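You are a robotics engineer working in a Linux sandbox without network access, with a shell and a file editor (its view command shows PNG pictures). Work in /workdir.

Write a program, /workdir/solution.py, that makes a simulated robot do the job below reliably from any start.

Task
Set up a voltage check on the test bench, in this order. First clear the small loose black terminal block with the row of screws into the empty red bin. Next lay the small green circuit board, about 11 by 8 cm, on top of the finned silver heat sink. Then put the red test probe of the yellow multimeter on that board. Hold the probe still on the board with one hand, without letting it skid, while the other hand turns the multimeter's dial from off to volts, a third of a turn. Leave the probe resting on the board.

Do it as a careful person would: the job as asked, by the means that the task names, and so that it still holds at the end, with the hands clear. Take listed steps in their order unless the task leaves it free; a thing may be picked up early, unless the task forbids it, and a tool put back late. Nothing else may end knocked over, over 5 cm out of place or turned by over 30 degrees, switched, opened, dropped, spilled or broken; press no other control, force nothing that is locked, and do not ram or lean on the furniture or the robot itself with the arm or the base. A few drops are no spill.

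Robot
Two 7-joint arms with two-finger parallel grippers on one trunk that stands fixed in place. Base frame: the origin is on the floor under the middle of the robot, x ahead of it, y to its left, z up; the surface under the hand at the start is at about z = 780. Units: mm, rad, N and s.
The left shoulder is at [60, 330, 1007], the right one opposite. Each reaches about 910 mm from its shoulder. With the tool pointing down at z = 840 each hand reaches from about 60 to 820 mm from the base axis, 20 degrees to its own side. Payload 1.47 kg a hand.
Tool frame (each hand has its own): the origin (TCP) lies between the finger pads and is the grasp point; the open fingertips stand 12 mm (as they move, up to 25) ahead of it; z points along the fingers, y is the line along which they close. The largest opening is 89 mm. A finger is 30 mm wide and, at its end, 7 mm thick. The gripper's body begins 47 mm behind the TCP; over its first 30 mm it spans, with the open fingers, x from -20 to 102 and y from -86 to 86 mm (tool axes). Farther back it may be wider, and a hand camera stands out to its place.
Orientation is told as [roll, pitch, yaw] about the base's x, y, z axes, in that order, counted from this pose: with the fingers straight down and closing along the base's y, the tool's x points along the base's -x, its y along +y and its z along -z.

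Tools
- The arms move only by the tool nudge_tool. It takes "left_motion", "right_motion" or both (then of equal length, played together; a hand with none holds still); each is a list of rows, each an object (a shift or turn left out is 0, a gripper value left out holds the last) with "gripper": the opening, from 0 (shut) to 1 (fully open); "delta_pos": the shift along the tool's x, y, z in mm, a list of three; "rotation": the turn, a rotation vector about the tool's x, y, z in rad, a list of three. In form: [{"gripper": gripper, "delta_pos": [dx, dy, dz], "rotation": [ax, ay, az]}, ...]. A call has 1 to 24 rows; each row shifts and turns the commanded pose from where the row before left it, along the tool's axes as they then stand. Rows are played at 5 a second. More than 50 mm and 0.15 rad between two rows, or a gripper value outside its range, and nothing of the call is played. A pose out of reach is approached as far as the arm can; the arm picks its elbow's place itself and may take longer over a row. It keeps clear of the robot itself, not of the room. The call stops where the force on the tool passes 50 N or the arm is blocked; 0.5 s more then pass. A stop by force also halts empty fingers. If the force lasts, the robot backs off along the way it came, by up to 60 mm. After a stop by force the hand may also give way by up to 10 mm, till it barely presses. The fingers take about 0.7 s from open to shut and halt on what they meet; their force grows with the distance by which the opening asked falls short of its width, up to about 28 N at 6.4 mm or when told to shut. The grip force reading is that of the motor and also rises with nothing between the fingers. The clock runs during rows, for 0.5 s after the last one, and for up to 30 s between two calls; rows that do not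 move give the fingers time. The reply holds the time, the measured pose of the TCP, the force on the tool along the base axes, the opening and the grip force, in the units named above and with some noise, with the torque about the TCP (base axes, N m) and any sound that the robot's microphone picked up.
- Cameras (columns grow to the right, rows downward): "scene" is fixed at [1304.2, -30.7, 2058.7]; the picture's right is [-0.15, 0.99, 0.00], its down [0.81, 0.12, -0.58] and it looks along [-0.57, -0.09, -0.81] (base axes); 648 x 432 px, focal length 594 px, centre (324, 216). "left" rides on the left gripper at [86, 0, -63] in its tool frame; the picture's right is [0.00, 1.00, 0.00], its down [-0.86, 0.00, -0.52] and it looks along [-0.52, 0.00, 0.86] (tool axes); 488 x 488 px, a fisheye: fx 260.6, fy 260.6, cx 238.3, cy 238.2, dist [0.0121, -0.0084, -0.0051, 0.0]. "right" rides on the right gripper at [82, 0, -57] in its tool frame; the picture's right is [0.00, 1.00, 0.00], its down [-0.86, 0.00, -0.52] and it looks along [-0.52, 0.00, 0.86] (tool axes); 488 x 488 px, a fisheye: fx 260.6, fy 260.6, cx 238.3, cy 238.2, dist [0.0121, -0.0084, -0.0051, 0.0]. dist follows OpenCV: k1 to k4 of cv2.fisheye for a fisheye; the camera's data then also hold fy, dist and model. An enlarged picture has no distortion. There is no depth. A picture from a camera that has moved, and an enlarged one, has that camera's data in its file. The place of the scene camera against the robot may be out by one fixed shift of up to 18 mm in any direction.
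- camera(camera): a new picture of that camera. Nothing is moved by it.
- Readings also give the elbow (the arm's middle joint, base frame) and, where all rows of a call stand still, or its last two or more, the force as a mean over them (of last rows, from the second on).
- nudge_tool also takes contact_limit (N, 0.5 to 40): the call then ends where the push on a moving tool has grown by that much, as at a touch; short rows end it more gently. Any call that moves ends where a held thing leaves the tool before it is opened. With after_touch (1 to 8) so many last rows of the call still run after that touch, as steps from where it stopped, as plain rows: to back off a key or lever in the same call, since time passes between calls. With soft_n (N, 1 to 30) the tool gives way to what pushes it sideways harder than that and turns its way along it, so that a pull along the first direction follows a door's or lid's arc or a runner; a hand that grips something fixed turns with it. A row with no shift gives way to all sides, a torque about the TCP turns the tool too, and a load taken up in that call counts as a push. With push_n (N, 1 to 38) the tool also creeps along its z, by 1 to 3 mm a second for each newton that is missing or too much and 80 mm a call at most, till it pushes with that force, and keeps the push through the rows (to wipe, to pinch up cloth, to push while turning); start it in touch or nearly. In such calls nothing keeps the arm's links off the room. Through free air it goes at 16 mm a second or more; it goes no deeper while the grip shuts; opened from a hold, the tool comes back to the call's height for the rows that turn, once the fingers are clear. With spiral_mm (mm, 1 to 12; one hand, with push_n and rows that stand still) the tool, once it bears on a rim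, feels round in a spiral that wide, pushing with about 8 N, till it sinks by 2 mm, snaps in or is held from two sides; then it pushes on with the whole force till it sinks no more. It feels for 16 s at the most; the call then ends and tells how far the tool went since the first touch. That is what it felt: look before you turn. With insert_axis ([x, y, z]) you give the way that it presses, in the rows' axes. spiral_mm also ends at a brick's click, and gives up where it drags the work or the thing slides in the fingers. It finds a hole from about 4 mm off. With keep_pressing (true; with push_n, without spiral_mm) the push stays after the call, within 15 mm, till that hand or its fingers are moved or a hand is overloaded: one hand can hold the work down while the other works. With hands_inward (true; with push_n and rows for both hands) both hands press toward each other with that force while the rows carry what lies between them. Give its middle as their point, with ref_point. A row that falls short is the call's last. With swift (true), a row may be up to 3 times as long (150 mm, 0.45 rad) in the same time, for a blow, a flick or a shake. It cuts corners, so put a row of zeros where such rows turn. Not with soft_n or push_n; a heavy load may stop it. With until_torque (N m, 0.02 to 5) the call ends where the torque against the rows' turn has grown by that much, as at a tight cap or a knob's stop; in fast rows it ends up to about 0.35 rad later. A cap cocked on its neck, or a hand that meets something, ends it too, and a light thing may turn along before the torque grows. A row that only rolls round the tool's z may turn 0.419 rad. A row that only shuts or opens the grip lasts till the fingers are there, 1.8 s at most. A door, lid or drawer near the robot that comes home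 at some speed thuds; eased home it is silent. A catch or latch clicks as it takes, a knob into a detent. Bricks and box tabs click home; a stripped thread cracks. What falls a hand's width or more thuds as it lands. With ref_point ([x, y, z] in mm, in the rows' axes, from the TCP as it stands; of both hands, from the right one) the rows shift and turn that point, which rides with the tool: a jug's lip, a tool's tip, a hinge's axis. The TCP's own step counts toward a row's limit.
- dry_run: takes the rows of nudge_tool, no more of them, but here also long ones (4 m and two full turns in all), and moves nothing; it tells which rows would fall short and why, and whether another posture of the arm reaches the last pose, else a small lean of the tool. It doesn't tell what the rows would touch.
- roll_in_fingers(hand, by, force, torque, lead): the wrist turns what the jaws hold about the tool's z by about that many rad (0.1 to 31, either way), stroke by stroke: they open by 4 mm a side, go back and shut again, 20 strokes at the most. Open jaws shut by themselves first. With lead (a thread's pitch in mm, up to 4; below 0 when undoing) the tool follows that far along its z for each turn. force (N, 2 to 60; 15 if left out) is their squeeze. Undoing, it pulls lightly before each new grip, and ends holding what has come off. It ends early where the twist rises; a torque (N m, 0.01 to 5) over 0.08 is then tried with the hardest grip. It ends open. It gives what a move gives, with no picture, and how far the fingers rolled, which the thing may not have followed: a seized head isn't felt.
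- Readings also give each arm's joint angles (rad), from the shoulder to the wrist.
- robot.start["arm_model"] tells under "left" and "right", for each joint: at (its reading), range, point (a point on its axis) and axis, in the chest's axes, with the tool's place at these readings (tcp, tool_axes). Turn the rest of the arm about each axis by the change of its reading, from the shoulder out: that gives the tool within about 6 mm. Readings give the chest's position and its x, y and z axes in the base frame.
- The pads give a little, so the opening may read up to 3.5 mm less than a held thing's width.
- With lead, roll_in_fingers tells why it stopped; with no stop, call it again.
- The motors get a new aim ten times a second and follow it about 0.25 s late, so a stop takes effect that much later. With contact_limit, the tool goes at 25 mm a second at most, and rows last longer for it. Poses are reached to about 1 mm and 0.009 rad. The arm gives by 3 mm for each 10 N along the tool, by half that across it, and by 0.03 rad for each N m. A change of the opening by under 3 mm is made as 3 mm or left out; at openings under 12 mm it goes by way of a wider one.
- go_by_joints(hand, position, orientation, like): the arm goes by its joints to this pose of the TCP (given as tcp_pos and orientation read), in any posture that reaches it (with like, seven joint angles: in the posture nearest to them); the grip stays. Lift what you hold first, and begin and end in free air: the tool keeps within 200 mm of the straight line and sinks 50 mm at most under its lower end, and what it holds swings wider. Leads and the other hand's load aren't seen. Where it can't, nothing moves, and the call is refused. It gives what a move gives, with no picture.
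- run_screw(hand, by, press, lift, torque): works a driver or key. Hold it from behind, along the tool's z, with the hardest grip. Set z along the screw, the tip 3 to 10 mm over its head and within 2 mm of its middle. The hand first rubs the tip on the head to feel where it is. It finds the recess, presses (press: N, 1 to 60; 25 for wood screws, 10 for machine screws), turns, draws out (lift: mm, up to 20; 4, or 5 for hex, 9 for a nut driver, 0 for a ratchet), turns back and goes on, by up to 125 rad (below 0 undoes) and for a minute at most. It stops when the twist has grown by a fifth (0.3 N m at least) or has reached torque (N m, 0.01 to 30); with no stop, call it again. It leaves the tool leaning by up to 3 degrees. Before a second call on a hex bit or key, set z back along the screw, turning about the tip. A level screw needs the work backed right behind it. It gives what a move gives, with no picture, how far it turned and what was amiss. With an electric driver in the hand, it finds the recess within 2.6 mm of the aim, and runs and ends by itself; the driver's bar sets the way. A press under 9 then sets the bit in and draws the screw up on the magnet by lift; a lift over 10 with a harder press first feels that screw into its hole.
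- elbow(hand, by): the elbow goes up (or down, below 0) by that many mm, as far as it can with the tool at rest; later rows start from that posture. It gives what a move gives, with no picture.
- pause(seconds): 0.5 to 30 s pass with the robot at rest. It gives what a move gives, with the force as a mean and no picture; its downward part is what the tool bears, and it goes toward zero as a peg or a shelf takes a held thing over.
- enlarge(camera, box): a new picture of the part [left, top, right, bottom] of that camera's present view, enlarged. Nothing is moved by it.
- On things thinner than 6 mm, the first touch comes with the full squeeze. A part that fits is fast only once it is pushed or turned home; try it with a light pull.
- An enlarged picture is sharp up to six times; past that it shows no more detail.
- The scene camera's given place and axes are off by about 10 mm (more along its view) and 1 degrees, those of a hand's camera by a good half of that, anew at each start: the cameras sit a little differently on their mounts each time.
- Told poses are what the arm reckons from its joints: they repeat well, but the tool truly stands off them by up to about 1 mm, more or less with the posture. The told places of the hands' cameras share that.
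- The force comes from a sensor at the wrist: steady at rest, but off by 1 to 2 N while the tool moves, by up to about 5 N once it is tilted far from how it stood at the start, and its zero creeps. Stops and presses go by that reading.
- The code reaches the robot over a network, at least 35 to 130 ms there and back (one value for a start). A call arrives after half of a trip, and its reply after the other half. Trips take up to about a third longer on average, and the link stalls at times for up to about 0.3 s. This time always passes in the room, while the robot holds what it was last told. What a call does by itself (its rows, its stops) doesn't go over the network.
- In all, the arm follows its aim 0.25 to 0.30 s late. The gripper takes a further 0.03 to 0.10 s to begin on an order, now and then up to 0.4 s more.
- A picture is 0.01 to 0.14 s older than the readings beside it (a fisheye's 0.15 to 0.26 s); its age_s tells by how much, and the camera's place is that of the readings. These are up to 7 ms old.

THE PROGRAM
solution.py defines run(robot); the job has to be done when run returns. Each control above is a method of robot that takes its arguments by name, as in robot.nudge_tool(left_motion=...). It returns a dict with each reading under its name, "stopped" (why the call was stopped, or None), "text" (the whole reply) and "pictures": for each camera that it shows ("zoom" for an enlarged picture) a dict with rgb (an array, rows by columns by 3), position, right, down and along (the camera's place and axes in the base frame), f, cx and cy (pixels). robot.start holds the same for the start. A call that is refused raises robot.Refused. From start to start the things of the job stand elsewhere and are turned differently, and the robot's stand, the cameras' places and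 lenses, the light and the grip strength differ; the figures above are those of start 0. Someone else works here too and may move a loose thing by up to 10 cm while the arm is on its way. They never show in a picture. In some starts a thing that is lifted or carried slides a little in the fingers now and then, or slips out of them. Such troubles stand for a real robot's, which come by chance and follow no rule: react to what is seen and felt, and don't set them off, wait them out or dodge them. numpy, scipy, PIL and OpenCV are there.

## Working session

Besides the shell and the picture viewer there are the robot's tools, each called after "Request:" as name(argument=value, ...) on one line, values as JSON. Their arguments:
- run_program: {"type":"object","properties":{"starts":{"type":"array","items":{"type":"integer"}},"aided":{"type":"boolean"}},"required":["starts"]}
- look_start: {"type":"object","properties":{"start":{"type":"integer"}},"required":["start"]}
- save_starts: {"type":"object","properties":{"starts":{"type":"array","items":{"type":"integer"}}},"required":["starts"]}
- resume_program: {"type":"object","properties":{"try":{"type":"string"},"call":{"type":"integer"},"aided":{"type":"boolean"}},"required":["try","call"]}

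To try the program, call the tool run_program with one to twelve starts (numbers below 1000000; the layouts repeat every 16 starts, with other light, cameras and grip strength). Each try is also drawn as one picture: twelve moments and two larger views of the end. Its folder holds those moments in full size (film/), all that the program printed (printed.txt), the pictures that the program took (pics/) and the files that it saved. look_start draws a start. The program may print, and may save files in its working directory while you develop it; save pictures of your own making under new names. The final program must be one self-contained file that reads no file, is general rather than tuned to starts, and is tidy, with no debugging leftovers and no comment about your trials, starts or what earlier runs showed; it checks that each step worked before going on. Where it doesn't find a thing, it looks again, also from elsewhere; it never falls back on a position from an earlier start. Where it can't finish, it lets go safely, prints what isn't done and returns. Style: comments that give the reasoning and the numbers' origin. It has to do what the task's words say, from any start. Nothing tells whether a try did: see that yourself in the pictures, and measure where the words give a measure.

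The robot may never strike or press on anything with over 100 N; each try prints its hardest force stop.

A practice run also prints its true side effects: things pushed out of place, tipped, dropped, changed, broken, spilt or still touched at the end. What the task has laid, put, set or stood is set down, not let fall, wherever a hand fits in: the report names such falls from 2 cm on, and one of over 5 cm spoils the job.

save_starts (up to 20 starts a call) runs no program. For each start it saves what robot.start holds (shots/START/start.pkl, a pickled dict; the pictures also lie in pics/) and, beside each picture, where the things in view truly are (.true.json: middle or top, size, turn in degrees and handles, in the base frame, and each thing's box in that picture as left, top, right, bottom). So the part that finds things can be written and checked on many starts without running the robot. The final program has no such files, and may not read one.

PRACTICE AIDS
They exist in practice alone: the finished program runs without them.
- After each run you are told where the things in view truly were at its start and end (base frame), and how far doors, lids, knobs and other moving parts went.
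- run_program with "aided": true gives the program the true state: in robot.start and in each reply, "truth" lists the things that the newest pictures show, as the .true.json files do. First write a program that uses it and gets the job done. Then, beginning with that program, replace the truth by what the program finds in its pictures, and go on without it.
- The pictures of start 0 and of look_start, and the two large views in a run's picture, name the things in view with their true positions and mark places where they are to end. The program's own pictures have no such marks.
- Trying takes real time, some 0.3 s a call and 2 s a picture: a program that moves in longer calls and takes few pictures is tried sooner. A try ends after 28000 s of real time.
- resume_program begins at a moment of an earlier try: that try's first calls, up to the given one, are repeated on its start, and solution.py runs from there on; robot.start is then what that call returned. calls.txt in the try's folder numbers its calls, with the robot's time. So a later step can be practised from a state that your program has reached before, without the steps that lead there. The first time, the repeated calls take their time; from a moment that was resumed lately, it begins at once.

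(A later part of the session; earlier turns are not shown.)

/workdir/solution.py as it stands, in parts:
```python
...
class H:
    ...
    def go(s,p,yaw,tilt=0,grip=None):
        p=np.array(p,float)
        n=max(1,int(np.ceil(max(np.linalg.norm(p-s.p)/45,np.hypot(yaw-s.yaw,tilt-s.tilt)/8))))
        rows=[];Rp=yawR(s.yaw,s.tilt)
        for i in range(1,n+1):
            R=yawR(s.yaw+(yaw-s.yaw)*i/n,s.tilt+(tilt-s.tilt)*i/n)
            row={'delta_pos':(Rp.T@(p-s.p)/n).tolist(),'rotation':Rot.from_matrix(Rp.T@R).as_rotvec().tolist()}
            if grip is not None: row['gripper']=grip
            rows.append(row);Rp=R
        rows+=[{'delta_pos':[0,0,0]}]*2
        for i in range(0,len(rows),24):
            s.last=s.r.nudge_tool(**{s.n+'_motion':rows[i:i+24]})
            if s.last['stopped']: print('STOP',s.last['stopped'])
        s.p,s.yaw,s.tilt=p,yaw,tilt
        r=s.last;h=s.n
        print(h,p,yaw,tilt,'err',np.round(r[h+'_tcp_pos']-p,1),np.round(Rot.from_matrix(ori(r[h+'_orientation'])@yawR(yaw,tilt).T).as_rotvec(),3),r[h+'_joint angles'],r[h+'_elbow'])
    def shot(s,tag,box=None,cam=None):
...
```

```bash
cd /workdir; sed -i "s/^        print(h,p,yaw,tilt,'err'/        if np.linalg.norm(r[h+'_tcp_pos']-p)>3 or abs(r[h+'_joint angles'][6])>2.95: print(h,p,yaw,tilt,'err'/; /print(r\['t'\],r\['stopped'\]/d" solution.py; cp solution.py tmp/collect.py
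```

```text
(no output)
```

Request:
run_program(starts=[16,17,18,20,21,22,23], aided=true)

```text
start 16: the program ran to its end; ended at 60 s after 46 calls; force stops 0; side effects: none; picture: runs/008_start16/film.png
truly, at the start (base frame, mm): terminal block middle [778.0, -232.0, 792.0], turned 146.0 degrees; red reject bin top [507.0, -589.0, 784.0], turned 97.0 degrees; control board middle [620.0, -260.0, 790.0], turned 0.0 degrees; heat sink middle [504.0, -211.0, 798.0], turned -2.0 degrees; test probe middle [408.0, -184.0, 787.0], turned 103.0 degrees; multimeter dial middle [463.0, 220.0, 833.0], turned to 0.0 degrees (shut 0.0, open 240.0); load bank handwheel middle [540.0, 83.0, 828.0], turned to 0.0 degrees (shut 0.0, open 180.0); multimeter middle [478.0, 224.0, 800.0], turned -78.0 degrees; test probe middle [514.0, -76.0, 787.0], turned -85.0 degrees; bench breaker lever middle [650.0, 246.0, 877.0], turned to 60.0 degrees (shut 0.0, open 60.0); probe lead middle [367.0, 119.0, 693.0]
truly, at the end (base frame, mm): terminal block middle [778.0, -232.0, 792.0], turned 146.0 degrees; red reject bin top [507.0, -589.0, 784.0], turned 97.0 degrees; control board middle [620.0, -260.0, 790.0], turned 0.0 degrees; heat sink middle [504.0, -211.0, 798.0], turned -2.0 degrees; test probe middle [408.0, -184.0, 787.0], turned 103.0 degrees; multimeter dial middle [463.0, 220.0, 833.0], turned to 0.0 degrees (shut 0.0, open 240.0); multimeter middle [478.0, 224.0, 800.0], turned -78.0 degrees; bench breaker lever middle [650.0, 246.0, 877.0], turned to 60.0 degrees (shut 0.0, open 60.0); load bank handwheel middle [540.0, 83.0, 828.0], turned to 0.0 degrees (shut 0.0, open 180.0); probe lead middle [367.0, 119.0, 693.0]; parts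 bin middle [507.0, -589.0, 817.0], turned 97.0 degrees; test probe middle [514.0, -76.0, 787.0], turned -85.0 degrees; bit case middle [680.0, 505.0, 794.0], turned -85.0 degrees; probe lead middle [357.0, 8.0, 666.0]; scope lead middle [803.0, -12.0, 919.0]; sense lead middle [857.0, 58.0, 891.0]
truly, parts that move: multimeter dial turns from 0 (shut) to 240 (open) degrees: 0 at the start, 0 to 0 on the way, 0 at the end; load bank handwheel turns from 0 (shut) to 180 (open) degrees: 0 at the start, 0 to 0 on the way, 0 at the end; bench breaker lever turns from 0 (shut) to 60 (open) degrees: 60 at the start, 60 to 60 on the way, 60 at the end; meter box power switch turns from 0 (shut) to 60 (open) degrees: 60 at the start, 60 to 60 on the way, 60 at the end; meter box range dial turns from 0 (shut) to 240 (open) degrees: 0 at the start, 0 to 0 on the way, 0 at the end

start 17: the program ran to its end; ended at 56 s after 45 calls; force stops 0; side effects: none; picture: runs/008_start17/film.png
truly, at the start (base frame, mm): terminal block middle [846.0, -384.0, 792.0], turned 166.0 degrees; red reject bin top [552.0, -609.0, 784.0], turned -22.0 degrees; control board middle [670.0, -260.0, 790.0], turned 0.0 degrees; heat sink middle [475.0, -200.0, 798.0], turned -34.0 degrees; test probe middle [477.0, 15.0, 787.0], turned 86.0 degrees; multimeter dial middle [513.0, 220.0, 833.0], turned to 0.0 degrees (shut 0.0, open 240.0); load bank handwheel middle [590.0, 83.0, 828.0], turned to 0.0 degrees (shut 0.0, open 180.0); multimeter middle [528.0, 224.0, 800.0], turned -78.0 degrees
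truly, at the end (base frame, mm): terminal block middle [846.0, -384.0, 792.0], turned 166.0 degrees; red reject bin top [552.0, -609.0, 784.0], turned -22.0 degrees; control board middle [670.0, -260.0, 790.0], turned 0.0 degrees; heat sink middle [475.0, -200.0, 798.0], turned -34.0 degrees; test probe middle [477.0, 15.0, 787.0], turned 86.0 degrees; multimeter dial middle [513.0, 220.0, 833.0], turned to 0.0 degrees (shut 0.0, open 240.0); multimeter middle [528.0, 224.0, 800.0], turned -78.0 degrees; bench breaker lever middle [700.0, 246.0, 877.0], turned to 60.0 degrees (shut 0.0, open 60.0); load bank handwheel middle [590.0, 83.0, 828.0], turned to 0.0 degrees (shut 0.0, open 180.0); probe lead middle [417.0, 118.0, 693.0]; test probe middle [564.0, -76.0, 787.0], turned -85.0 degrees; parts bin middle [552.0, -609.0, 817.0], turned -22.0 degrees; bit case middle [730.0, 505.0, 794.0], turned -85.0 degrees; probe lead middle [400.0, 72.0, 628.0]; scope lead middle [853.0, -12.0, 919.0]; sense lead middle [907.0, 58.0, 891.0]
truly, parts that move: multimeter dial turns from 0 (shut) to 240 (open) degrees: 0 at the start, 0 to 0 on the way, 0 at the end; load bank handwheel turns from 0 (shut) to 180 (open) degrees: 0 at the start, 0 to 0 on the way, 0 at the end; bench breaker lever turns from 0 (shut) to 60 (open) degrees: 60 at the start, 60 to 60 on the way, 60 at the end; meter box power switch turns from 0 (shut) to 60 (open) degrees: 60 at the start, 60 to 60 on the way, 60 at the end; meter box range dial turns from 0 (shut) to 240 (open) degrees: 0 at the start, 0 to 0 on the way, 0 at the end

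start 18: the program ran to its end; ended at 60 s after 45 calls; force stops 0; side effects: none; picture: runs/008_start18/film.png
truly, at the start (base frame, mm): terminal block middle [782.0, -147.0, 792.0], turned 169.0 degrees; red reject bin top [529.0, -381.0, 784.0], turned 90.0 degrees; control board middle [670.0, -160.0, 790.0], turned 0.0 degrees; heat sink middle [550.0, -97.0, 798.0], turned 0.0 degrees; test probe middle [451.0, -150.0, 787.0], turned -123.0 degrees; multimeter dial middle [513.0, 320.0, 833.0], turned to 0.0 degrees (shut 0.0, open 240.0); load bank handwheel middle [590.0, 183.0, 828.0], turned to 0.0 degrees (shut 0.0, open 180.0); test probe middle [564.0, 24.0, 787.0], turned -85.0 degrees; parts bin middle [529.0, -381.0, 817.0], turned 90.0 degrees; multimeter middle [528.0, 324.0, 800.0], turned -78.0 degrees; probe lead middle [417.0, 219.0, 693.0]
truly, at the end (base frame, mm): terminal block middle [782.0, -147.0, 792.0], turned 169.0 degrees; red reject bin top [529.0, -381.0, 784.0], turned 90.0 degrees; control board middle [670.0, -160.0, 790.0], turned 0.0 degrees; heat sink middle [550.0, -97.0, 798.0], turned 0.0 degrees; test probe middle [451.0, -150.0, 787.0], turned -123.0 degrees; multimeter dial middle [513.0, 320.0, 833.0], turned to 0.0 degrees (shut 0.0, open 240.0); multimeter middle [528.0, 324.0, 800.0], turned -78.0 degrees; bench breaker lever middle [700.0, 346.0, 877.0], turned to 60.0 degrees (shut 0.0, open 60.0); load bank handwheel middle [590.0, 183.0, 828.0], turned to 0.0 degrees (shut 0.0, open 180.0); parts bin middle [529.0, -381.0, 817.0], turned 90.0 degrees; probe lead middle [417.0, 219.0, 693.0]; test probe middle [564.0, 24.0, 787.0], turned -85.0 degrees; bit case middle [730.0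, 605.0, 794.0], turned -85.0 degrees; probe lead middle [403.0, 134.0, 642.0]; scope lead middle [853.0, 88.0, 919.0]; sense lead middle [907.0, 158.0, 891.0]
truly, parts that move: multimeter dial turns from 0 (shut) to 240 (open) degrees: 0 at the start, 0 to 0 on the way, 0 at the end; load bank handwheel turns from 0 (shut) to 180 (open) degrees: 0 at the start, 0 to 0 on the way, 0 at the end; bench breaker lever turns from 0 (shut) to 60 (open) degrees: 60 at the start, 60 to 60 on the way, 60 at the end

start 20: the program ran to its end; ended at 63 s after 46 calls; force stops 0; side effects: none; picture: runs/008_start20/film.png
truly, at the start (base frame, mm): terminal block middle [782.0, -315.0, 792.0], turned -104.0 degrees; red reject bin top [538.0, -530.0, 784.0], turned 86.0 degrees; control board middle [620.0, -260.0, 790.0], turned 0.0 degrees; heat sink middle [440.0, -221.0, 798.0], turned 42.0 degrees; test probe middle [425.0, -81.0, 787.0], turned -76.0 degrees; multimeter dial middle [463.0, 220.0, 833.0], turned to 0.0 degrees (shut 0.0, open 240.0); load bank handwheel middle [540.0, 83.0, 828.0], turned to 0.0 degrees (shut 0.0, open 180.0); multimeter middle [478.0, 224.0, 800.0], turned -78.0 degrees; test probe middle [514.0, -76.0, 787.0], turned -85.0 degrees; bench breaker lever middle [650.0, 246.0, 877.0], turned to 60.0 degrees (shut 0.0, open 60.0); probe lead middle [367.0, 119.0, 693.0]
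truly, at the end (base frame, mm): terminal block middle [782.0, -315.0, 792.0], turned -104.0 degrees; red reject bin top [538.0, -530.0, 784.0], turned 86.0 degrees; control board middle [620.0, -260.0, 790.0], turned 0.0 degrees; heat sink middle [440.0, -221.0, 798.0], turned 42.0 degrees; test probe middle [425.0, -81.0, 787.0], turned -76.0 degrees; multimeter dial middle [463.0, 220.0, 833.0], turned to 0.0 degrees (shut 0.0, open 240.0); multimeter middle [478.0, 224.0, 800.0], turned -78.0 degrees; bench breaker lever middle [650.0, 246.0, 877.0], turned to 60.0 degrees (shut 0.0, open 60.0); load bank handwheel middle [540.0, 83.0, 828.0], turned to 0.0 degrees (shut 0.0, open 180.0); parts bin middle [538.0, -530.0, 817.0], turned 86.0 degrees; probe lead middle [367.0, 119.0, 693.0]; test probe middle [514.0, -76.0, 787.0], turned -85.0 degrees; probe lead middle [348.0, 129.0, 621.0]; bit case middle [680.0, 505.0, 794.0], turned -85.0 degrees; scope lead middle [803.0, -12.0, 919.0]; sense lead middle [857.0, 58.0, 891.0]
truly, parts that move: multimeter dial turns from 0 (shut) to 240 (open) degrees: 0 at the start, 0 to 0 on the way, 0 at the end; load bank handwheel turns from 0 (shut) to 180 (open) degrees: 0 at the start, 0 to 0 on the way, 0 at the end; bench breaker lever turns from 0 (shut) to 60 (open) degrees: 60 at the start, 60 to 60 on the way, 60 at the end; meter box range dial turns from 0 (shut) to 240 (open) degrees: 0 at the start, 0 to 0 on the way, 0 at the end; circuit breaker lever turns from 0 (shut) to 50 (open) degrees: -0 at the start, -0 to -0 on the way, -0 at the end

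start 21: the program ran to its end; ended at 63 s after 45 calls; force stops 0; side effects: none; picture: runs/008_start21/film.png
truly, at the start (base frame, mm): terminal block middle [725.0, -166.0, 792.0], turned 49.0 degrees; red reject bin top [454.0, -438.0, 784.0], turned 127.0 degrees; control board middle [620.0, -210.0, 790.0], turned 0.0 degrees; heat sink middle [485.0, -189.0, 798.0], turned 36.0 degrees; test probe middle [390.0, 13.0, 787.0], turned -117.0 degrees; multimeter dial middle [463.0, 270.0, 833.0], turned to 0.0 degrees (shut 0.0, open 240.0); load bank handwheel middle [540.0, 133.0, 828.0], turned to 0.0 degrees (shut 0.0, open 180.0); multimeter middle [478.0, 274.0, 800.0], turned -78.0 degrees; test probe middle [514.0, -26.0, 787.0], turned -85.0 degrees; bench breaker lever middle [650.0, 296.0, 877.0], turned to 60.0 degrees (shut 0.0, open 60.0); parts bin middle [454.0, -438.0, 817.0], turned 127.0 degrees; probe lead middle [367.0, 169.0, 693.0]; scope probe middle [618.0, -106.0, 787.0], turned -82.0 degrees
truly, at the end (base frame, mm): terminal block middle [725.0, -166.0, 792.0], turned 49.0 degrees; red reject bin top [454.0, -438.0, 784.0], turned 127.0 degrees; control board middle [620.0, -210.0, 790.0], turned 0.0 degrees; heat sink middle [485.0, -189.0, 798.0], turned 36.0 degrees; test probe middle [390.0, 13.0, 787.0], turned -117.0 degrees; multimeter dial middle [463.0, 270.0, 833.0], turned to 0.0 degrees (shut 0.0, open 240.0); multimeter middle [478.0, 274.0, 800.0], turned -78.0 degrees; bench breaker lever middle [650.0, 296.0, 877.0], turned to 60.0 degrees (shut 0.0, open 60.0); load bank handwheel middle [540.0, 133.0, 828.0], turned to 0.0 degrees (shut 0.0, open 180.0); parts bin middle [454.0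, -438.0, 817.0], turned 127.0 degrees; probe lead middle [367.0, 169.0, 693.0]; test probe middle [514.0, -26.0, 787.0], turned -85.0 degrees; probe lead middle [348.0, 188.0, 620.0]; bit case middle [680.0, 555.0, 794.0], turned -85.0 degrees; scope lead middle [803.0, 38.0, 919.0]; scope probe middle [618.0, -106.0, 787.0], turned -82.0 degrees
truly, parts that move: multimeter dial turns from 0 (shut) to 240 (open) degrees: 0 at the start, 0 to 0 on the way, 0 at the end; load bank handwheel turns from 0 (shut) to 180 (open) degrees: 0 at the start, 0 to 0 on the way, 0 at the end; bench breaker lever turns from 0 (shut) to 60 (open) degrees: 60 at the start, 60 to 60 on the way, 60 at the end

start 22: the program ran to its end; ended at 62 s after 45 calls; force stops 0; side effects: none; picture: runs/008_start22/film.png
truly, at the start (base frame, mm): terminal block middle [768.0, -433.0, 792.0], turned -123.0 degrees; red reject bin top [502.0, -472.0, 784.0], turned 133.0 degrees; control board middle [741.0, -173.0, 790.0], turned -178.0 degrees; heat sink middle [500.0, -147.0, 798.0], turned 0.0 degrees; test probe middle [394.0, -6.0, 787.0], turned -179.0 degrees; multimeter dial middle [463.0, 270.0, 833.0], turned to 0.0 degrees (shut 0.0, open 240.0); load bank handwheel middle [540.0, 133.0, 828.0], turned to 0.0 degrees (shut 0.0, open 180.0); test probe middle [514.0, -26.0, 787.0], turned -85.0 degrees; parts bin middle [502.0, -472.0, 817.0], turned 133.0 degrees; multimeter middle [478.0, 274.0, 800.0], turned -78.0 degrees; bench breaker lever middle [650.0, 296.0, 877.0], turned to 60.0 degrees (shut 0.0, open 60.0)
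truly, at the end (base frame, mm): terminal block middle [768.0, -433.0, 792.0], turned -123.0 degrees; red reject bin top [502.0, -472.0, 784.0], turned 133.0 degrees; control board middle [741.0, -173.0, 790.0], turned -178.0 degrees; heat sink middle [500.0, -147.0, 798.0], turned 0.0 degrees; test probe middle [394.0, -6.0, 787.0], turned -179.0 degrees; multimeter dial middle [463.0, 270.0, 833.0], turned to 0.0 degrees (shut 0.0, open 240.0); multimeter middle [478.0, 274.0, 800.0], turned -78.0 degrees; bench breaker lever middle [650.0, 296.0, 877.0], turned to 60.0 degrees (shut 0.0, open 60.0); load bank handwheel middle [540.0, 133.0, 828.0], turned to 0.0 degrees (shut 0.0, open 180.0); parts bin middle [502.0, -472.0, 817.0], turned 133.0 degrees; probe lead middle [367.0, 169.0, 693.0]; test probe middle [514.0, -26.0, 787.0], turned -85.0 degrees; probe lead middle [356.0, 150.0, 644.0]; bit case middle [680.0, 555.0, 794.0], turned -85.0 degrees; scope lead middle [803.0, 38.0, 919.0]; sense lead middle [857.0, 108.0, 891.0]
truly, parts that move: multimeter dial turns from 0 (shut) to 240 (open) degrees: 0 at the start, 0 to 0 on the way, 0 at the end; load bank handwheel turns from 0 (shut) to 180 (open) degrees: 0 at the start, 0 to 0 on the way, 0 at the end; bench breaker lever turns from 0 (shut) to 60 (open) degrees: 60 at the start, 60 to 60 on the way, 60 at the end; meter box power switch turns from 0 (shut) to 60 (open) degrees: 60 at the start, 60 to 60 on the way, 60 at the end; meter box range dial turns from 0 (shut) to 240 (open) degrees: 0 at the start, 0 to 0 on the way, 0 at the end

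start 23: the program ran to its end; ended at 64 s after 46 calls; force stops 0; side effects: none; picture: runs/008_start23/film.png
truly, at the start (base frame, mm): terminal block middle [572.0, -349.0, 792.0], turned 3.0 degrees; red reject bin top [456.0, -554.0, 784.0], turned 43.0 degrees; control board middle [620.0, -260.0, 790.0], turned 0.0 degrees; heat sink middle [439.0, -221.0, 798.0], turned 159.0 degrees; test probe middle [711.0, 79.0, 787.0], turned 34.0 degrees; multimeter dial middle [463.0, 220.0, 833.0], turned to 0.0 degrees (shut 0.0, open 240.0); load bank handwheel middle [540.0, 83.0, 828.0], turned to 0.0 degrees (shut 0.0, open 180.0); test probe middle [514.0, -76.0, 787.0], turned -85.0 degrees; multimeter middle [478.0, 224.0, 800.0], turned -78.0 degrees; probe lead middle [401.0, 99.0, 705.0]; probe lead middle [368.0, 119.0, 693.0]; bench breaker lever middle [650.0, 246.0, 877.0], turned to 60.0 degrees (shut 0.0, open 60.0); scope probe middle [618.0, -156.0, 787.0], turned -82.0 degrees; scope lead middle [803.0, -12.0, 919.0]
truly, at the end (base frame, mm): terminal block middle [572.0, -349.0, 792.0], turned 3.0 degrees; red reject bin top [456.0, -554.0, 784.0], turned 43.0 degrees; control board middle [620.0, -260.0, 790.0], turned 0.0 degrees; heat sink middle [439.0, -221.0, 798.0], turned 159.0 degrees; test probe middle [711.0, 79.0, 787.0], turned 34.0 degrees; multimeter dial middle [463.0, 220.0, 833.0], turned to 0.0 degrees (shut 0.0, open 240.0); scope lead middle [803.0, -12.0, 919.0]; sense lead middle [857.0, 58.0, 891.0]; bench breaker lever middle [650.0, 246.0, 877.0], turned to 60.0 degrees (shut 0.0, open 60.0); load bank handwheel middle [540.0, 83.0, 828.0], turned to 0.0 degrees (shut 0.0, open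 180.0); hook-up wire middle [733.0, -71.0, 783.0]; parts bin middle [456.0, -554.0, 817.0], turned 43.0 degrees; small fuse box middle [955.0, 48.0, 822.0], turned -90.0 degrees; test probe middle [514.0, -76.0, 787.0], turned -85.0 degrees; multimeter middle [478.0, 224.0, 800.0], turned -78.0 degrees; scope probe middle [618.0, -156.0, 787.0], turned -82.0 degrees
truly, parts that move: multimeter dial turns from 0 (shut) to 240 (open) degrees: 0 at the start, 0 to 0 on the way, 0 at the end; load bank handwheel turns from 0 (shut) to 180 (open) degrees: 0 at the start, 0 to 0 on the way, 0 at the end; bench breaker lever turns from 0 (shut) to 60 (open) degrees: 60 at the start, 60 to 60 on the way, 60 at the end; circuit breaker lever turns from 0 (shut) to 50 (open) degrees: -0 at the start, -0 to -0 on the way, -0 at the end
```

Request:
run_program(starts=[24,25,26,27,28,29,30], aided=true)

```text
start 24: the program ran to its end; ended at 60 s after 45 calls; force stops 0; side effects: none; picture: runs/009_start24/film.png
truly, at the start (base frame, mm): terminal block middle [770.0, -223.0, 792.0], turned -177.0 degrees; red reject bin top [534.0, -514.0, 784.0], turned -82.0 degrees; control board middle [620.0, -210.0, 790.0], turned 0.0 degrees; heat sink middle [419.0, -185.0, 798.0], turned -43.0 degrees; test probe middle [635.0, 176.0, 787.0], turned 94.0 degrees; multimeter dial middle [463.0, 270.0, 833.0], turned to 0.0 degrees (shut 0.0, open 240.0); load bank handwheel middle [540.0, 133.0, 828.0], turned to 0.0 degrees (shut 0.0, open 180.0); test probe middle [514.0, -26.0, 787.0], turned -85.0 degrees; multimeter middle [478.0, 274.0, 800.0], turned -78.0 degrees; parts bin middle [534.0, -514.0, 817.0], turned -82.0 degrees; bench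 breaker lever middle [650.0, 296.0, 877.0], turned to 60.0 degrees (shut 0.0, open 60.0); probe lead middle [400.0, 156.0, 705.0]; probe lead middle [368.0, 169.0, 693.0]; scope probe middle [618.0, -106.0, 787.0], turned -82.0 degrees
truly, at the end (base frame, mm): terminal block middle [770.0, -223.0, 792.0], turned -177.0 degrees; red reject bin top [534.0, -514.0, 784.0], turned -82.0 degrees; control board middle [620.0, -210.0, 790.0], turned 0.0 degrees; heat sink middle [419.0, -185.0, 798.0], turned -43.0 degrees; test probe middle [635.0, 176.0, 787.0], turned 94.0 degrees; multimeter dial middle [463.0, 270.0, 833.0], turned to 0.0 degrees (shut 0.0, open 240.0); bench breaker lever middle [650.0, 296.0, 877.0], turned to 60.0 degrees (shut 0.0, open 60.0); load bank handwheel middle [540.0, 133.0, 828.0], turned to 0.0 degrees (shut 0.0, open 180.0); scope lead middle [803.0, 38.0, 919.0]; multimeter middle [478.0, 274.0, 800.0], turned -78.0 degrees; sense lead middle [857.0, 108.0, 891.0]; hook-up wire middle [733.0, -21.0, 783.0]; test probe middle [514.0, -26.0, 787.0], turned -85.0 degrees; parts bin middle [534.0, -514.0, 817.0], turned -82.0 degrees; scope probe middle [618.0, -106.0, 787.0], turned -82.0 degrees; probe lead middle [400.0, 156.0, 705.0]
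truly, parts that move: multimeter dial turns from 0 (shut) to 240 (open) degrees: 0 at the start, 0 to 0 on the way, 0 at the end; load bank handwheel turns from 0 (shut) to 180 (open) degrees: 0 at the start, 0 to 0 on the way, 0 at the end; bench breaker lever turns from 0 (shut) to 60 (open) degrees: 60 at the start, 60 to 60 on the way, 60 at the end; meter box power switch turns from 0 (shut) to 60 (open) degrees: 60 at the start, 60 to 60 on the way, 60 at the end

start 25: the program ran to its end; ended at 65 s after 45 calls; force stops 0; side effects: none; picture: runs/009_start25/film.png
truly, at the start (base frame, mm): terminal block middle [637.0, -252.0, 792.0], turned -39.0 degrees; red reject bin top [581.0, -441.0, 784.0], turned 5.0 degrees; control board middle [670.0, -160.0, 790.0], turned 0.0 degrees; heat sink middle [441.0, -65.0, 798.0], turned -168.0 degrees; test probe middle [457.0, 23.0, 787.0], turned -3.0 degrees; multimeter dial middle [513.0, 320.0, 833.0], turned to 0.0 degrees (shut 0.0, open 240.0); load bank handwheel middle [590.0, 183.0, 828.0], turned to 0.0 degrees (shut 0.0, open 180.0); multimeter middle [528.0, 324.0, 800.0], turned -78.0 degrees; test probe middle [564.0, 24.0, 787.0], turned -85.0 degrees; probe lead middle [417.0, 219.0, 693.0]
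truly, at the end (base frame, mm): terminal block middle [637.0, -252.0, 792.0], turned -39.0 degrees; red reject bin top [581.0, -441.0, 784.0], turned 5.0 degrees; control board middle [670.0, -160.0, 790.0], turned 0.0 degrees; heat sink middle [441.0, -65.0, 798.0], turned -168.0 degrees; test probe middle [457.0, 23.0, 787.0], turned -3.0 degrees; multimeter dial middle [513.0, 320.0, 833.0], turned to 0.0 degrees (shut 0.0, open 240.0); multimeter middle [528.0, 324.0, 800.0], turned -78.0 degrees; bench breaker lever middle [700.0, 346.0, 877.0], turned to 60.0 degrees (shut 0.0, open 60.0); load bank handwheel middle [590.0, 183.0, 828.0], turned to 0.0 degrees (shut 0.0, open 180.0); probe lead middle [417.0, 219.0, 693.0]; parts bin middle [581.0, -441.0, 817.0], turned 5.0 degrees; test probe middle [564.0, 24.0, 787.0], turned -85.0 degrees; bit case middle [730.0, 605.0, 794.0], turned -85.0 degrees; scope lead middle [853.0, 88.0, 919.0]; probe lead middle [390.0, 178.0, 590.0]; scope probe middle [668.0, -56.0, 787.0], turned -82.0 degrees
truly, parts that move: multimeter dial turns from 0 (shut) to 240 (open) degrees: 0 at the start, 0 to 0 on the way, 0 at the end; load bank handwheel turns from 0 (shut) to 180 (open) degrees: 0 at the start, 0 to 0 on the way, 0 at the end; bench breaker lever turns from 0 (shut) to 60 (open) degrees: 60 at the start, 60 to 60 on the way, 60 at the end

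start 26: the program ran to its end; ended at 56 s after 45 calls; force stops 0; side effects: none; picture: runs/009_start26/film.png
truly, at the start (base frame, mm): terminal block middle [784.0, -172.0, 792.0], turned -7.0 degrees; red reject bin top [552.0, -396.0, 784.0], turned -85.0 degrees; control board middle [620.0, -210.0, 790.0], turned 0.0 degrees; heat sink middle [499.0, -165.0, 798.0], turned -176.0 degrees; test probe middle [402.0, -184.0, 787.0], turned -49.0 degrees; multimeter dial middle [463.0, 270.0, 833.0], turned to 0.0 degrees (shut 0.0, open 240.0); load bank handwheel middle [540.0, 133.0, 828.0], turned to 0.0 degrees (shut 0.0, open 180.0); test probe middle [514.0, -26.0, 787.0], turned -85.0 degrees; multimeter middle [478.0, 274.0, 800.0], turned -78.0 degrees; parts bin middle [552.0, -396.0, 817.0], turned -85.0 degrees
truly, at the end (base frame, mm): terminal block middle [784.0, -172.0, 792.0], turned -7.0 degrees; red reject bin top [552.0, -396.0, 784.0], turned -85.0 degrees; control board middle [620.0, -210.0, 790.0], turned 0.0 degrees; heat sink middle [499.0, -165.0, 798.0], turned -176.0 degrees; test probe middle [402.0, -184.0, 787.0], turned -49.0 degrees; multimeter dial middle [463.0, 270.0, 833.0], turned to 0.0 degrees (shut 0.0, open 240.0); multimeter middle [478.0, 274.0, 800.0], turned -78.0 degrees; bench breaker lever middle [650.0, 296.0, 877.0], turned to 60.0 degrees (shut 0.0, open 60.0); load bank handwheel middle [540.0, 133.0, 828.0], turned to 0.0 degrees (shut 0.0, open 180.0); probe lead middle [367.0, 169.0, 693.0]; parts bin middle [552.0, -396.0, 817.0], turned -85.0 degrees; test probe middle [514.0, -26.0, 787.0], turned -85.0 degrees; bit case middle [680.0, 555.0, 794.0], turned -85.0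 degrees; scope lead middle [803.0, 38.0, 919.0]; probe lead middle [345.0, 85.0, 599.0]; scope probe middle [618.0, -106.0, 787.0], turned -82.0 degrees
truly, parts that move: multimeter dial turns from 0 (shut) to 240 (open) degrees: 0 at the start, 0 to 0 on the way, 0 at the end; load bank handwheel turns from 0 (shut) to 180 (open) degrees: 0 at the start, 0 to 0 on the way, 0 at the end; bench breaker lever turns from 0 (shut) to 60 (open) degrees: 60 at the start, 60 to 60 on the way, 60 at the end; meter box power switch turns from 0 (shut) to 60 (open) degrees: 60 at the start, 60 to 60 on the way, 60 at the end

start 27: the program ran to its end; ended at 64 s after 45 calls; force stops 0; side effects: none; picture: runs/009_start27/film.png
truly, at the start (base frame, mm): terminal block middle [821.0, -322.0, 792.0], turned -114.0 degrees; red reject bin top [636.0, -532.0, 784.0], turned -132.0 degrees; control board middle [641.0, -296.0, 790.0], turned -60.0 degrees; heat sink middle [449.0, -240.0, 798.0], turned 130.0 degrees; test probe middle [493.0, 58.0, 787.0], turned -44.0 degrees; multimeter dial middle [513.0, 271.0, 833.0], turned to 0.0 degrees (shut 0.0, open 240.0); load bank handwheel middle [590.0, 133.0, 828.0], turned to 0.0 degrees (shut 0.0, open 180.0); multimeter middle [528.0, 274.0, 800.0], turned -78.0 degrees; test probe middle [564.0, -26.0, 787.0], turned -85.0 degrees
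truly, at the end (base frame, mm): terminal block middle [821.0, -322.0, 792.0], turned -114.0 degrees; red reject bin top [636.0, -532.0, 784.0], turned -132.0 degrees; control board middle [641.0, -296.0, 790.0], turned -60.0 degrees; heat sink middle [449.0, -240.0, 798.0], turned 130.0 degrees; test probe middle [493.0, 58.0, 787.0], turned -44.0 degrees; multimeter dial middle [513.0, 271.0, 833.0], turned to 0.0 degrees (shut 0.0, open 240.0); multimeter middle [528.0, 274.0, 800.0], turned -78.0 degrees; bench breaker lever middle [700.0, 296.0, 877.0], turned to 60.0 degrees (shut 0.0, open 60.0); load bank handwheel middle [590.0, 133.0, 828.0], turned to 0.0 degrees (shut 0.0, open 180.0); probe lead middle [417.0, 169.0, 693.0]; test probe middle [564.0, -26.0, 787.0], turned -85.0 degrees; parts bin middle [636.0, -532.0, 817.0], turned -132.0 degrees; bit case middle [730.0, 555.0, 794.0], turned -85.0 degrees; probe lead middle [395.0, 195.0, 604.0]; scope lead middle [853.0, 38.0, 919.0]; sense lead middle [907.0, 108.0, 891.0]
truly, parts that move: multimeter dial turns from 0 (shut) to 240 (open) degrees: 0 at the start, 0 to 0 on the way, 0 at the end; load bank handwheel turns from 0 (shut) to 180 (open) degrees: 0 at the start, 0 to 0 on the way, 0 at the end; bench breaker lever turns from 0 (shut) to 60 (open) degrees: 60 at the start, 60 to 60 on the way, 60 at the end; meter box power switch turns from 0 (shut) to 60 (open) degrees: 60 at the start, 60 to 60 on the way, 60 at the end

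start 28: the program ran to its end; ended at 76 s after 46 calls; force stops 0; side effects: none; picture: runs/009_start28/film.png
truly, at the start (base frame, mm): terminal block middle [692.0, -430.0, 792.0], turned -53.0 degrees; red reject bin top [502.0, -580.0, 784.0], turned 30.0 degrees; control board middle [620.0, -260.0, 790.0], turned 0.0 degrees; heat sink middle [445.0, -230.0, 798.0], turned -57.0 degrees; test probe middle [506.0, 32.0, 788.0], turned 12.0 degrees; multimeter dial middle [463.0, 221.0, 833.0], turned to 0.0 degrees (shut 0.0, open 240.0); load bank handwheel middle [540.0, 83.0, 828.0], turned to 0.0 degrees (shut 0.0, open 180.0); multimeter middle [478.0, 224.0, 800.0], turned -78.0 degrees; test probe middle [515.0, -76.0, 787.0], turned -85.0 degrees; bench breaker lever middle [650.0, 246.0, 877.0], turned to 60.0 degrees (shut 0.0, open 60.0); probe lead middle [367.0, 119.0, 693.0]; scope probe middle [618.0, -155.0, 787.0], turned -82.0 degrees
truly, at the end (base frame, mm): terminal block middle [692.0, -430.0, 792.0], turned -53.0 degrees; red reject bin top [502.0, -580.0, 784.0], turned 30.0 degrees; control board middle [620.0, -260.0, 790.0], turned 0.0 degrees; heat sink middle [445.0, -230.0, 798.0], turned -57.0 degrees; test probe middle [506.0, 32.0, 788.0], turned 12.0 degrees; multimeter dial middle [463.0, 221.0, 833.0], turned to 0.0 degrees (shut 0.0, open 240.0); multimeter middle [478.0, 224.0, 800.0], turned -78.0 degrees; bench breaker lever middle [650.0, 246.0, 877.0], turned to 60.0 degrees (shut 0.0, open 60.0); load bank handwheel middle [540.0, 83.0, 828.0], turned to 0.0 degrees (shut 0.0, open 180.0); parts bin middle [502.0, -580.0, 817.0], turned 30.0 degrees; probe lead middle [367.0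, 119.0, 693.0]; test probe middle [515.0, -76.0, 787.0], turned -85.0 degrees; probe lead middle [350.0, 112.0, 627.0]; bit case middle [680.0, 505.0, 794.0], turned -85.0 degrees; scope lead middle [803.0, -12.0, 919.0]; sense lead middle [857.0, 58.0, 891.0]
truly, parts that move: multimeter dial turns from 0 (shut) to 240 (open) degrees: 0 at the start, 0 to 0 on the way, 0 at the end; load bank handwheel turns from 0 (shut) to 180 (open) degrees: 0 at the start, 0 to 0 on the way, 0 at the end; bench breaker lever turns from 0 (shut) to 60 (open) degrees: 60 at the start, 60 to 60 on the way, 60 at the end; meter box power switch turns from 0 (shut) to 60 (open) degrees: 60 at the start, 60 to 60 on the way, 60 at the end; meter box range dial turns from 0 (shut) to 240 (open) degrees: 0 at the start, 0 to 0 on the way, 0 at the end

start 29: the program ran to its end; ended at 54 s after 45 calls; force stops 0; side effects: none; picture: runs/009_start29/film.png
truly, at the start (base frame, mm): terminal block middle [788.0, -346.0, 792.0], turned -81.0 degrees; red reject bin top [480.0, -482.0, 784.0], turned 139.0 degrees; control board middle [637.0, -252.0, 790.0], turned -160.0 degrees; heat sink middle [426.0, -169.0, 798.0], turned 158.0 degrees; test probe middle [436.0, -35.0, 787.0], turned 91.0 degrees; multimeter dial middle [463.0, 271.0, 833.0], turned to 0.0 degrees (shut 0.0, open 240.0); load bank handwheel middle [540.0, 133.0, 828.0], turned to 0.0 degrees (shut 0.0, open 180.0); test probe middle [514.0, -26.0, 787.0], turned -85.0 degrees; multimeter middle [478.0, 274.0, 800.0], turned -78.0 degrees; bench breaker lever middle [650.0, 296.0, 877.0], turned to 60.0 degrees (shut 0.0, open 60.0); probe lead middle [367.0, 169.0, 693.0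]; scope probe middle [618.0, -105.0, 787.0], turned -82.0 degrees
truly, at the end (base frame, mm): terminal block middle [788.0, -346.0, 792.0], turned -81.0 degrees; red reject bin top [480.0, -482.0, 784.0], turned 139.0 degrees; control board middle [637.0, -252.0, 790.0], turned -160.0 degrees; heat sink middle [426.0, -169.0, 798.0], turned 158.0 degrees; test probe middle [436.0, -35.0, 787.0], turned 91.0 degrees; multimeter dial middle [463.0, 271.0, 833.0], turned to 0.0 degrees (shut 0.0, open 240.0); multimeter middle [478.0, 274.0, 800.0], turned -78.0 degrees; bench breaker lever middle [650.0, 296.0, 877.0], turned to 60.0 degrees (shut 0.0, open 60.0); load bank handwheel middle [540.0, 133.0, 828.0], turned to 0.0 degrees (shut 0.0, open 180.0); parts bin middle [480.0, -482.0, 817.0], turned 139.0 degrees; probe lead middle [367.0, 169.0, 693.0]; test probe middle [514.0, -26.0, 787.0], turned -85.0 degrees; bit case middle [680.0, 555.0, 794.0], turned -85.0 degrees; probe lead middle [352.0, 79.0, 638.0]; scope lead middle [803.0, 38.0, 919.0]; sense lead middle [857.0, 108.0, 891.0]
truly, parts that move: multimeter dial turns from 0 (shut) to 240 (open) degrees: 0 at the start, 0 to 0 on the way, 0 at the end; load bank handwheel turns from 0 (shut) to 180 (open) degrees: 0 at the start, 0 to 0 on the way, 0 at the end; bench breaker lever turns from 0 (shut) to 60 (open) degrees: 60 at the start, 60 to 60 on the way, 60 at the end; meter box power switch turns from 0 (shut) to 60 (open) degrees: 60 at the start, 60 to 60 on the way, 60 at the end; meter box range dial turns from 0 (shut) to 240 (open) degrees: 0 at the start, 0 to 0 on the way, 0 at the end

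start 30: the program ran to its end; ended at 58 s after 45 calls; force stops 0; side effects: none; picture: runs/009_start30/film.png
truly, at the start (base frame, mm): terminal block middle [487.0, -185.0, 792.0], turned 70.0 degrees; red reject bin top [479.0, -384.0, 784.0], turned 150.0 degrees; control board middle [632.0, -175.0, 790.0], turned 0.0 degrees; heat sink middle [392.0, -144.0, 798.0], turned 8.0 degrees; test probe middle [379.0, 17.0, 787.0], turned -121.0 degrees; multimeter dial middle [463.0, 320.0, 833.0], turned to 0.0 degrees (shut 0.0, open 240.0); load bank handwheel middle [540.0, 183.0, 828.0], turned to 0.0 degrees (shut 0.0, open 180.0); test probe middle [514.0, 24.0, 787.0], turned -85.0 degrees; multimeter middle [478.0, 324.0, 800.0], turned -78.0 degrees; bench breaker lever middle [650.0, 346.0, 877.0], turned to 60.0 degrees (shut 0.0, open 60.0)
truly, at the end (base frame, mm): terminal block middle [487.0, -185.0, 792.0], turned 70.0 degrees; red reject bin top [479.0, -384.0, 784.0], turned 150.0 degrees; control board middle [632.0, -175.0, 790.0], turned 0.0 degrees; heat sink middle [392.0, -144.0, 798.0], turned 8.0 degrees; test probe middle [379.0, 17.0, 787.0], turned -121.0 degrees; multimeter dial middle [463.0, 320.0, 833.0], turned to 0.0 degrees (shut 0.0, open 240.0); multimeter middle [478.0, 324.0, 800.0], turned -78.0 degrees; bench breaker lever middle [650.0, 346.0, 877.0], turned to 60.0 degrees (shut 0.0, open 60.0); load bank handwheel middle [540.0, 183.0, 828.0], turned to 0.0 degrees (shut 0.0, open 180.0); parts bin middle [479.0, -384.0, 817.0], turned 150.0 degrees; probe lead middle [367.0, 219.0, 693.0]; test probe middle [514.0, 24.0, 787.0], turned -85.0 degrees; probe lead middle [349.0,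 225.0, 625.0]; bit case middle [680.0, 605.0, 794.0], turned -85.0 degrees; scope lead middle [803.0, 88.0, 919.0]; scope probe middle [618.0, -56.0, 787.0], turned -82.0 degrees
truly, parts that move: multimeter dial turns from 0 (shut) to 240 (open) degrees: 0 at the start, 0 to 0 on the way, 0 at the end; load bank handwheel turns from 0 (shut) to 180 (open) degrees: 0 at the start, 0 to 0 on the way, 0 at the end; bench breaker lever turns from 0 (shut) to 60 (open) degrees: 60 at the start, 60 to 60 on the way, 60 at the end
```

```bash
cd /workdir; mkdir -p data; for d in runs/00[789]_start*; do cp $d/data.pkl data/${d##*start}.pkl; done; ls data | tr '\n' ' '
```

```text
16.pkl 17.pkl 18.pkl 19.pkl 20.pkl 21.pkl 22.pkl 23.pkl 24.pkl 25.pkl 26.pkl 27.pkl 28.pkl 29.pkl 30.pkl 31.pkl 
```

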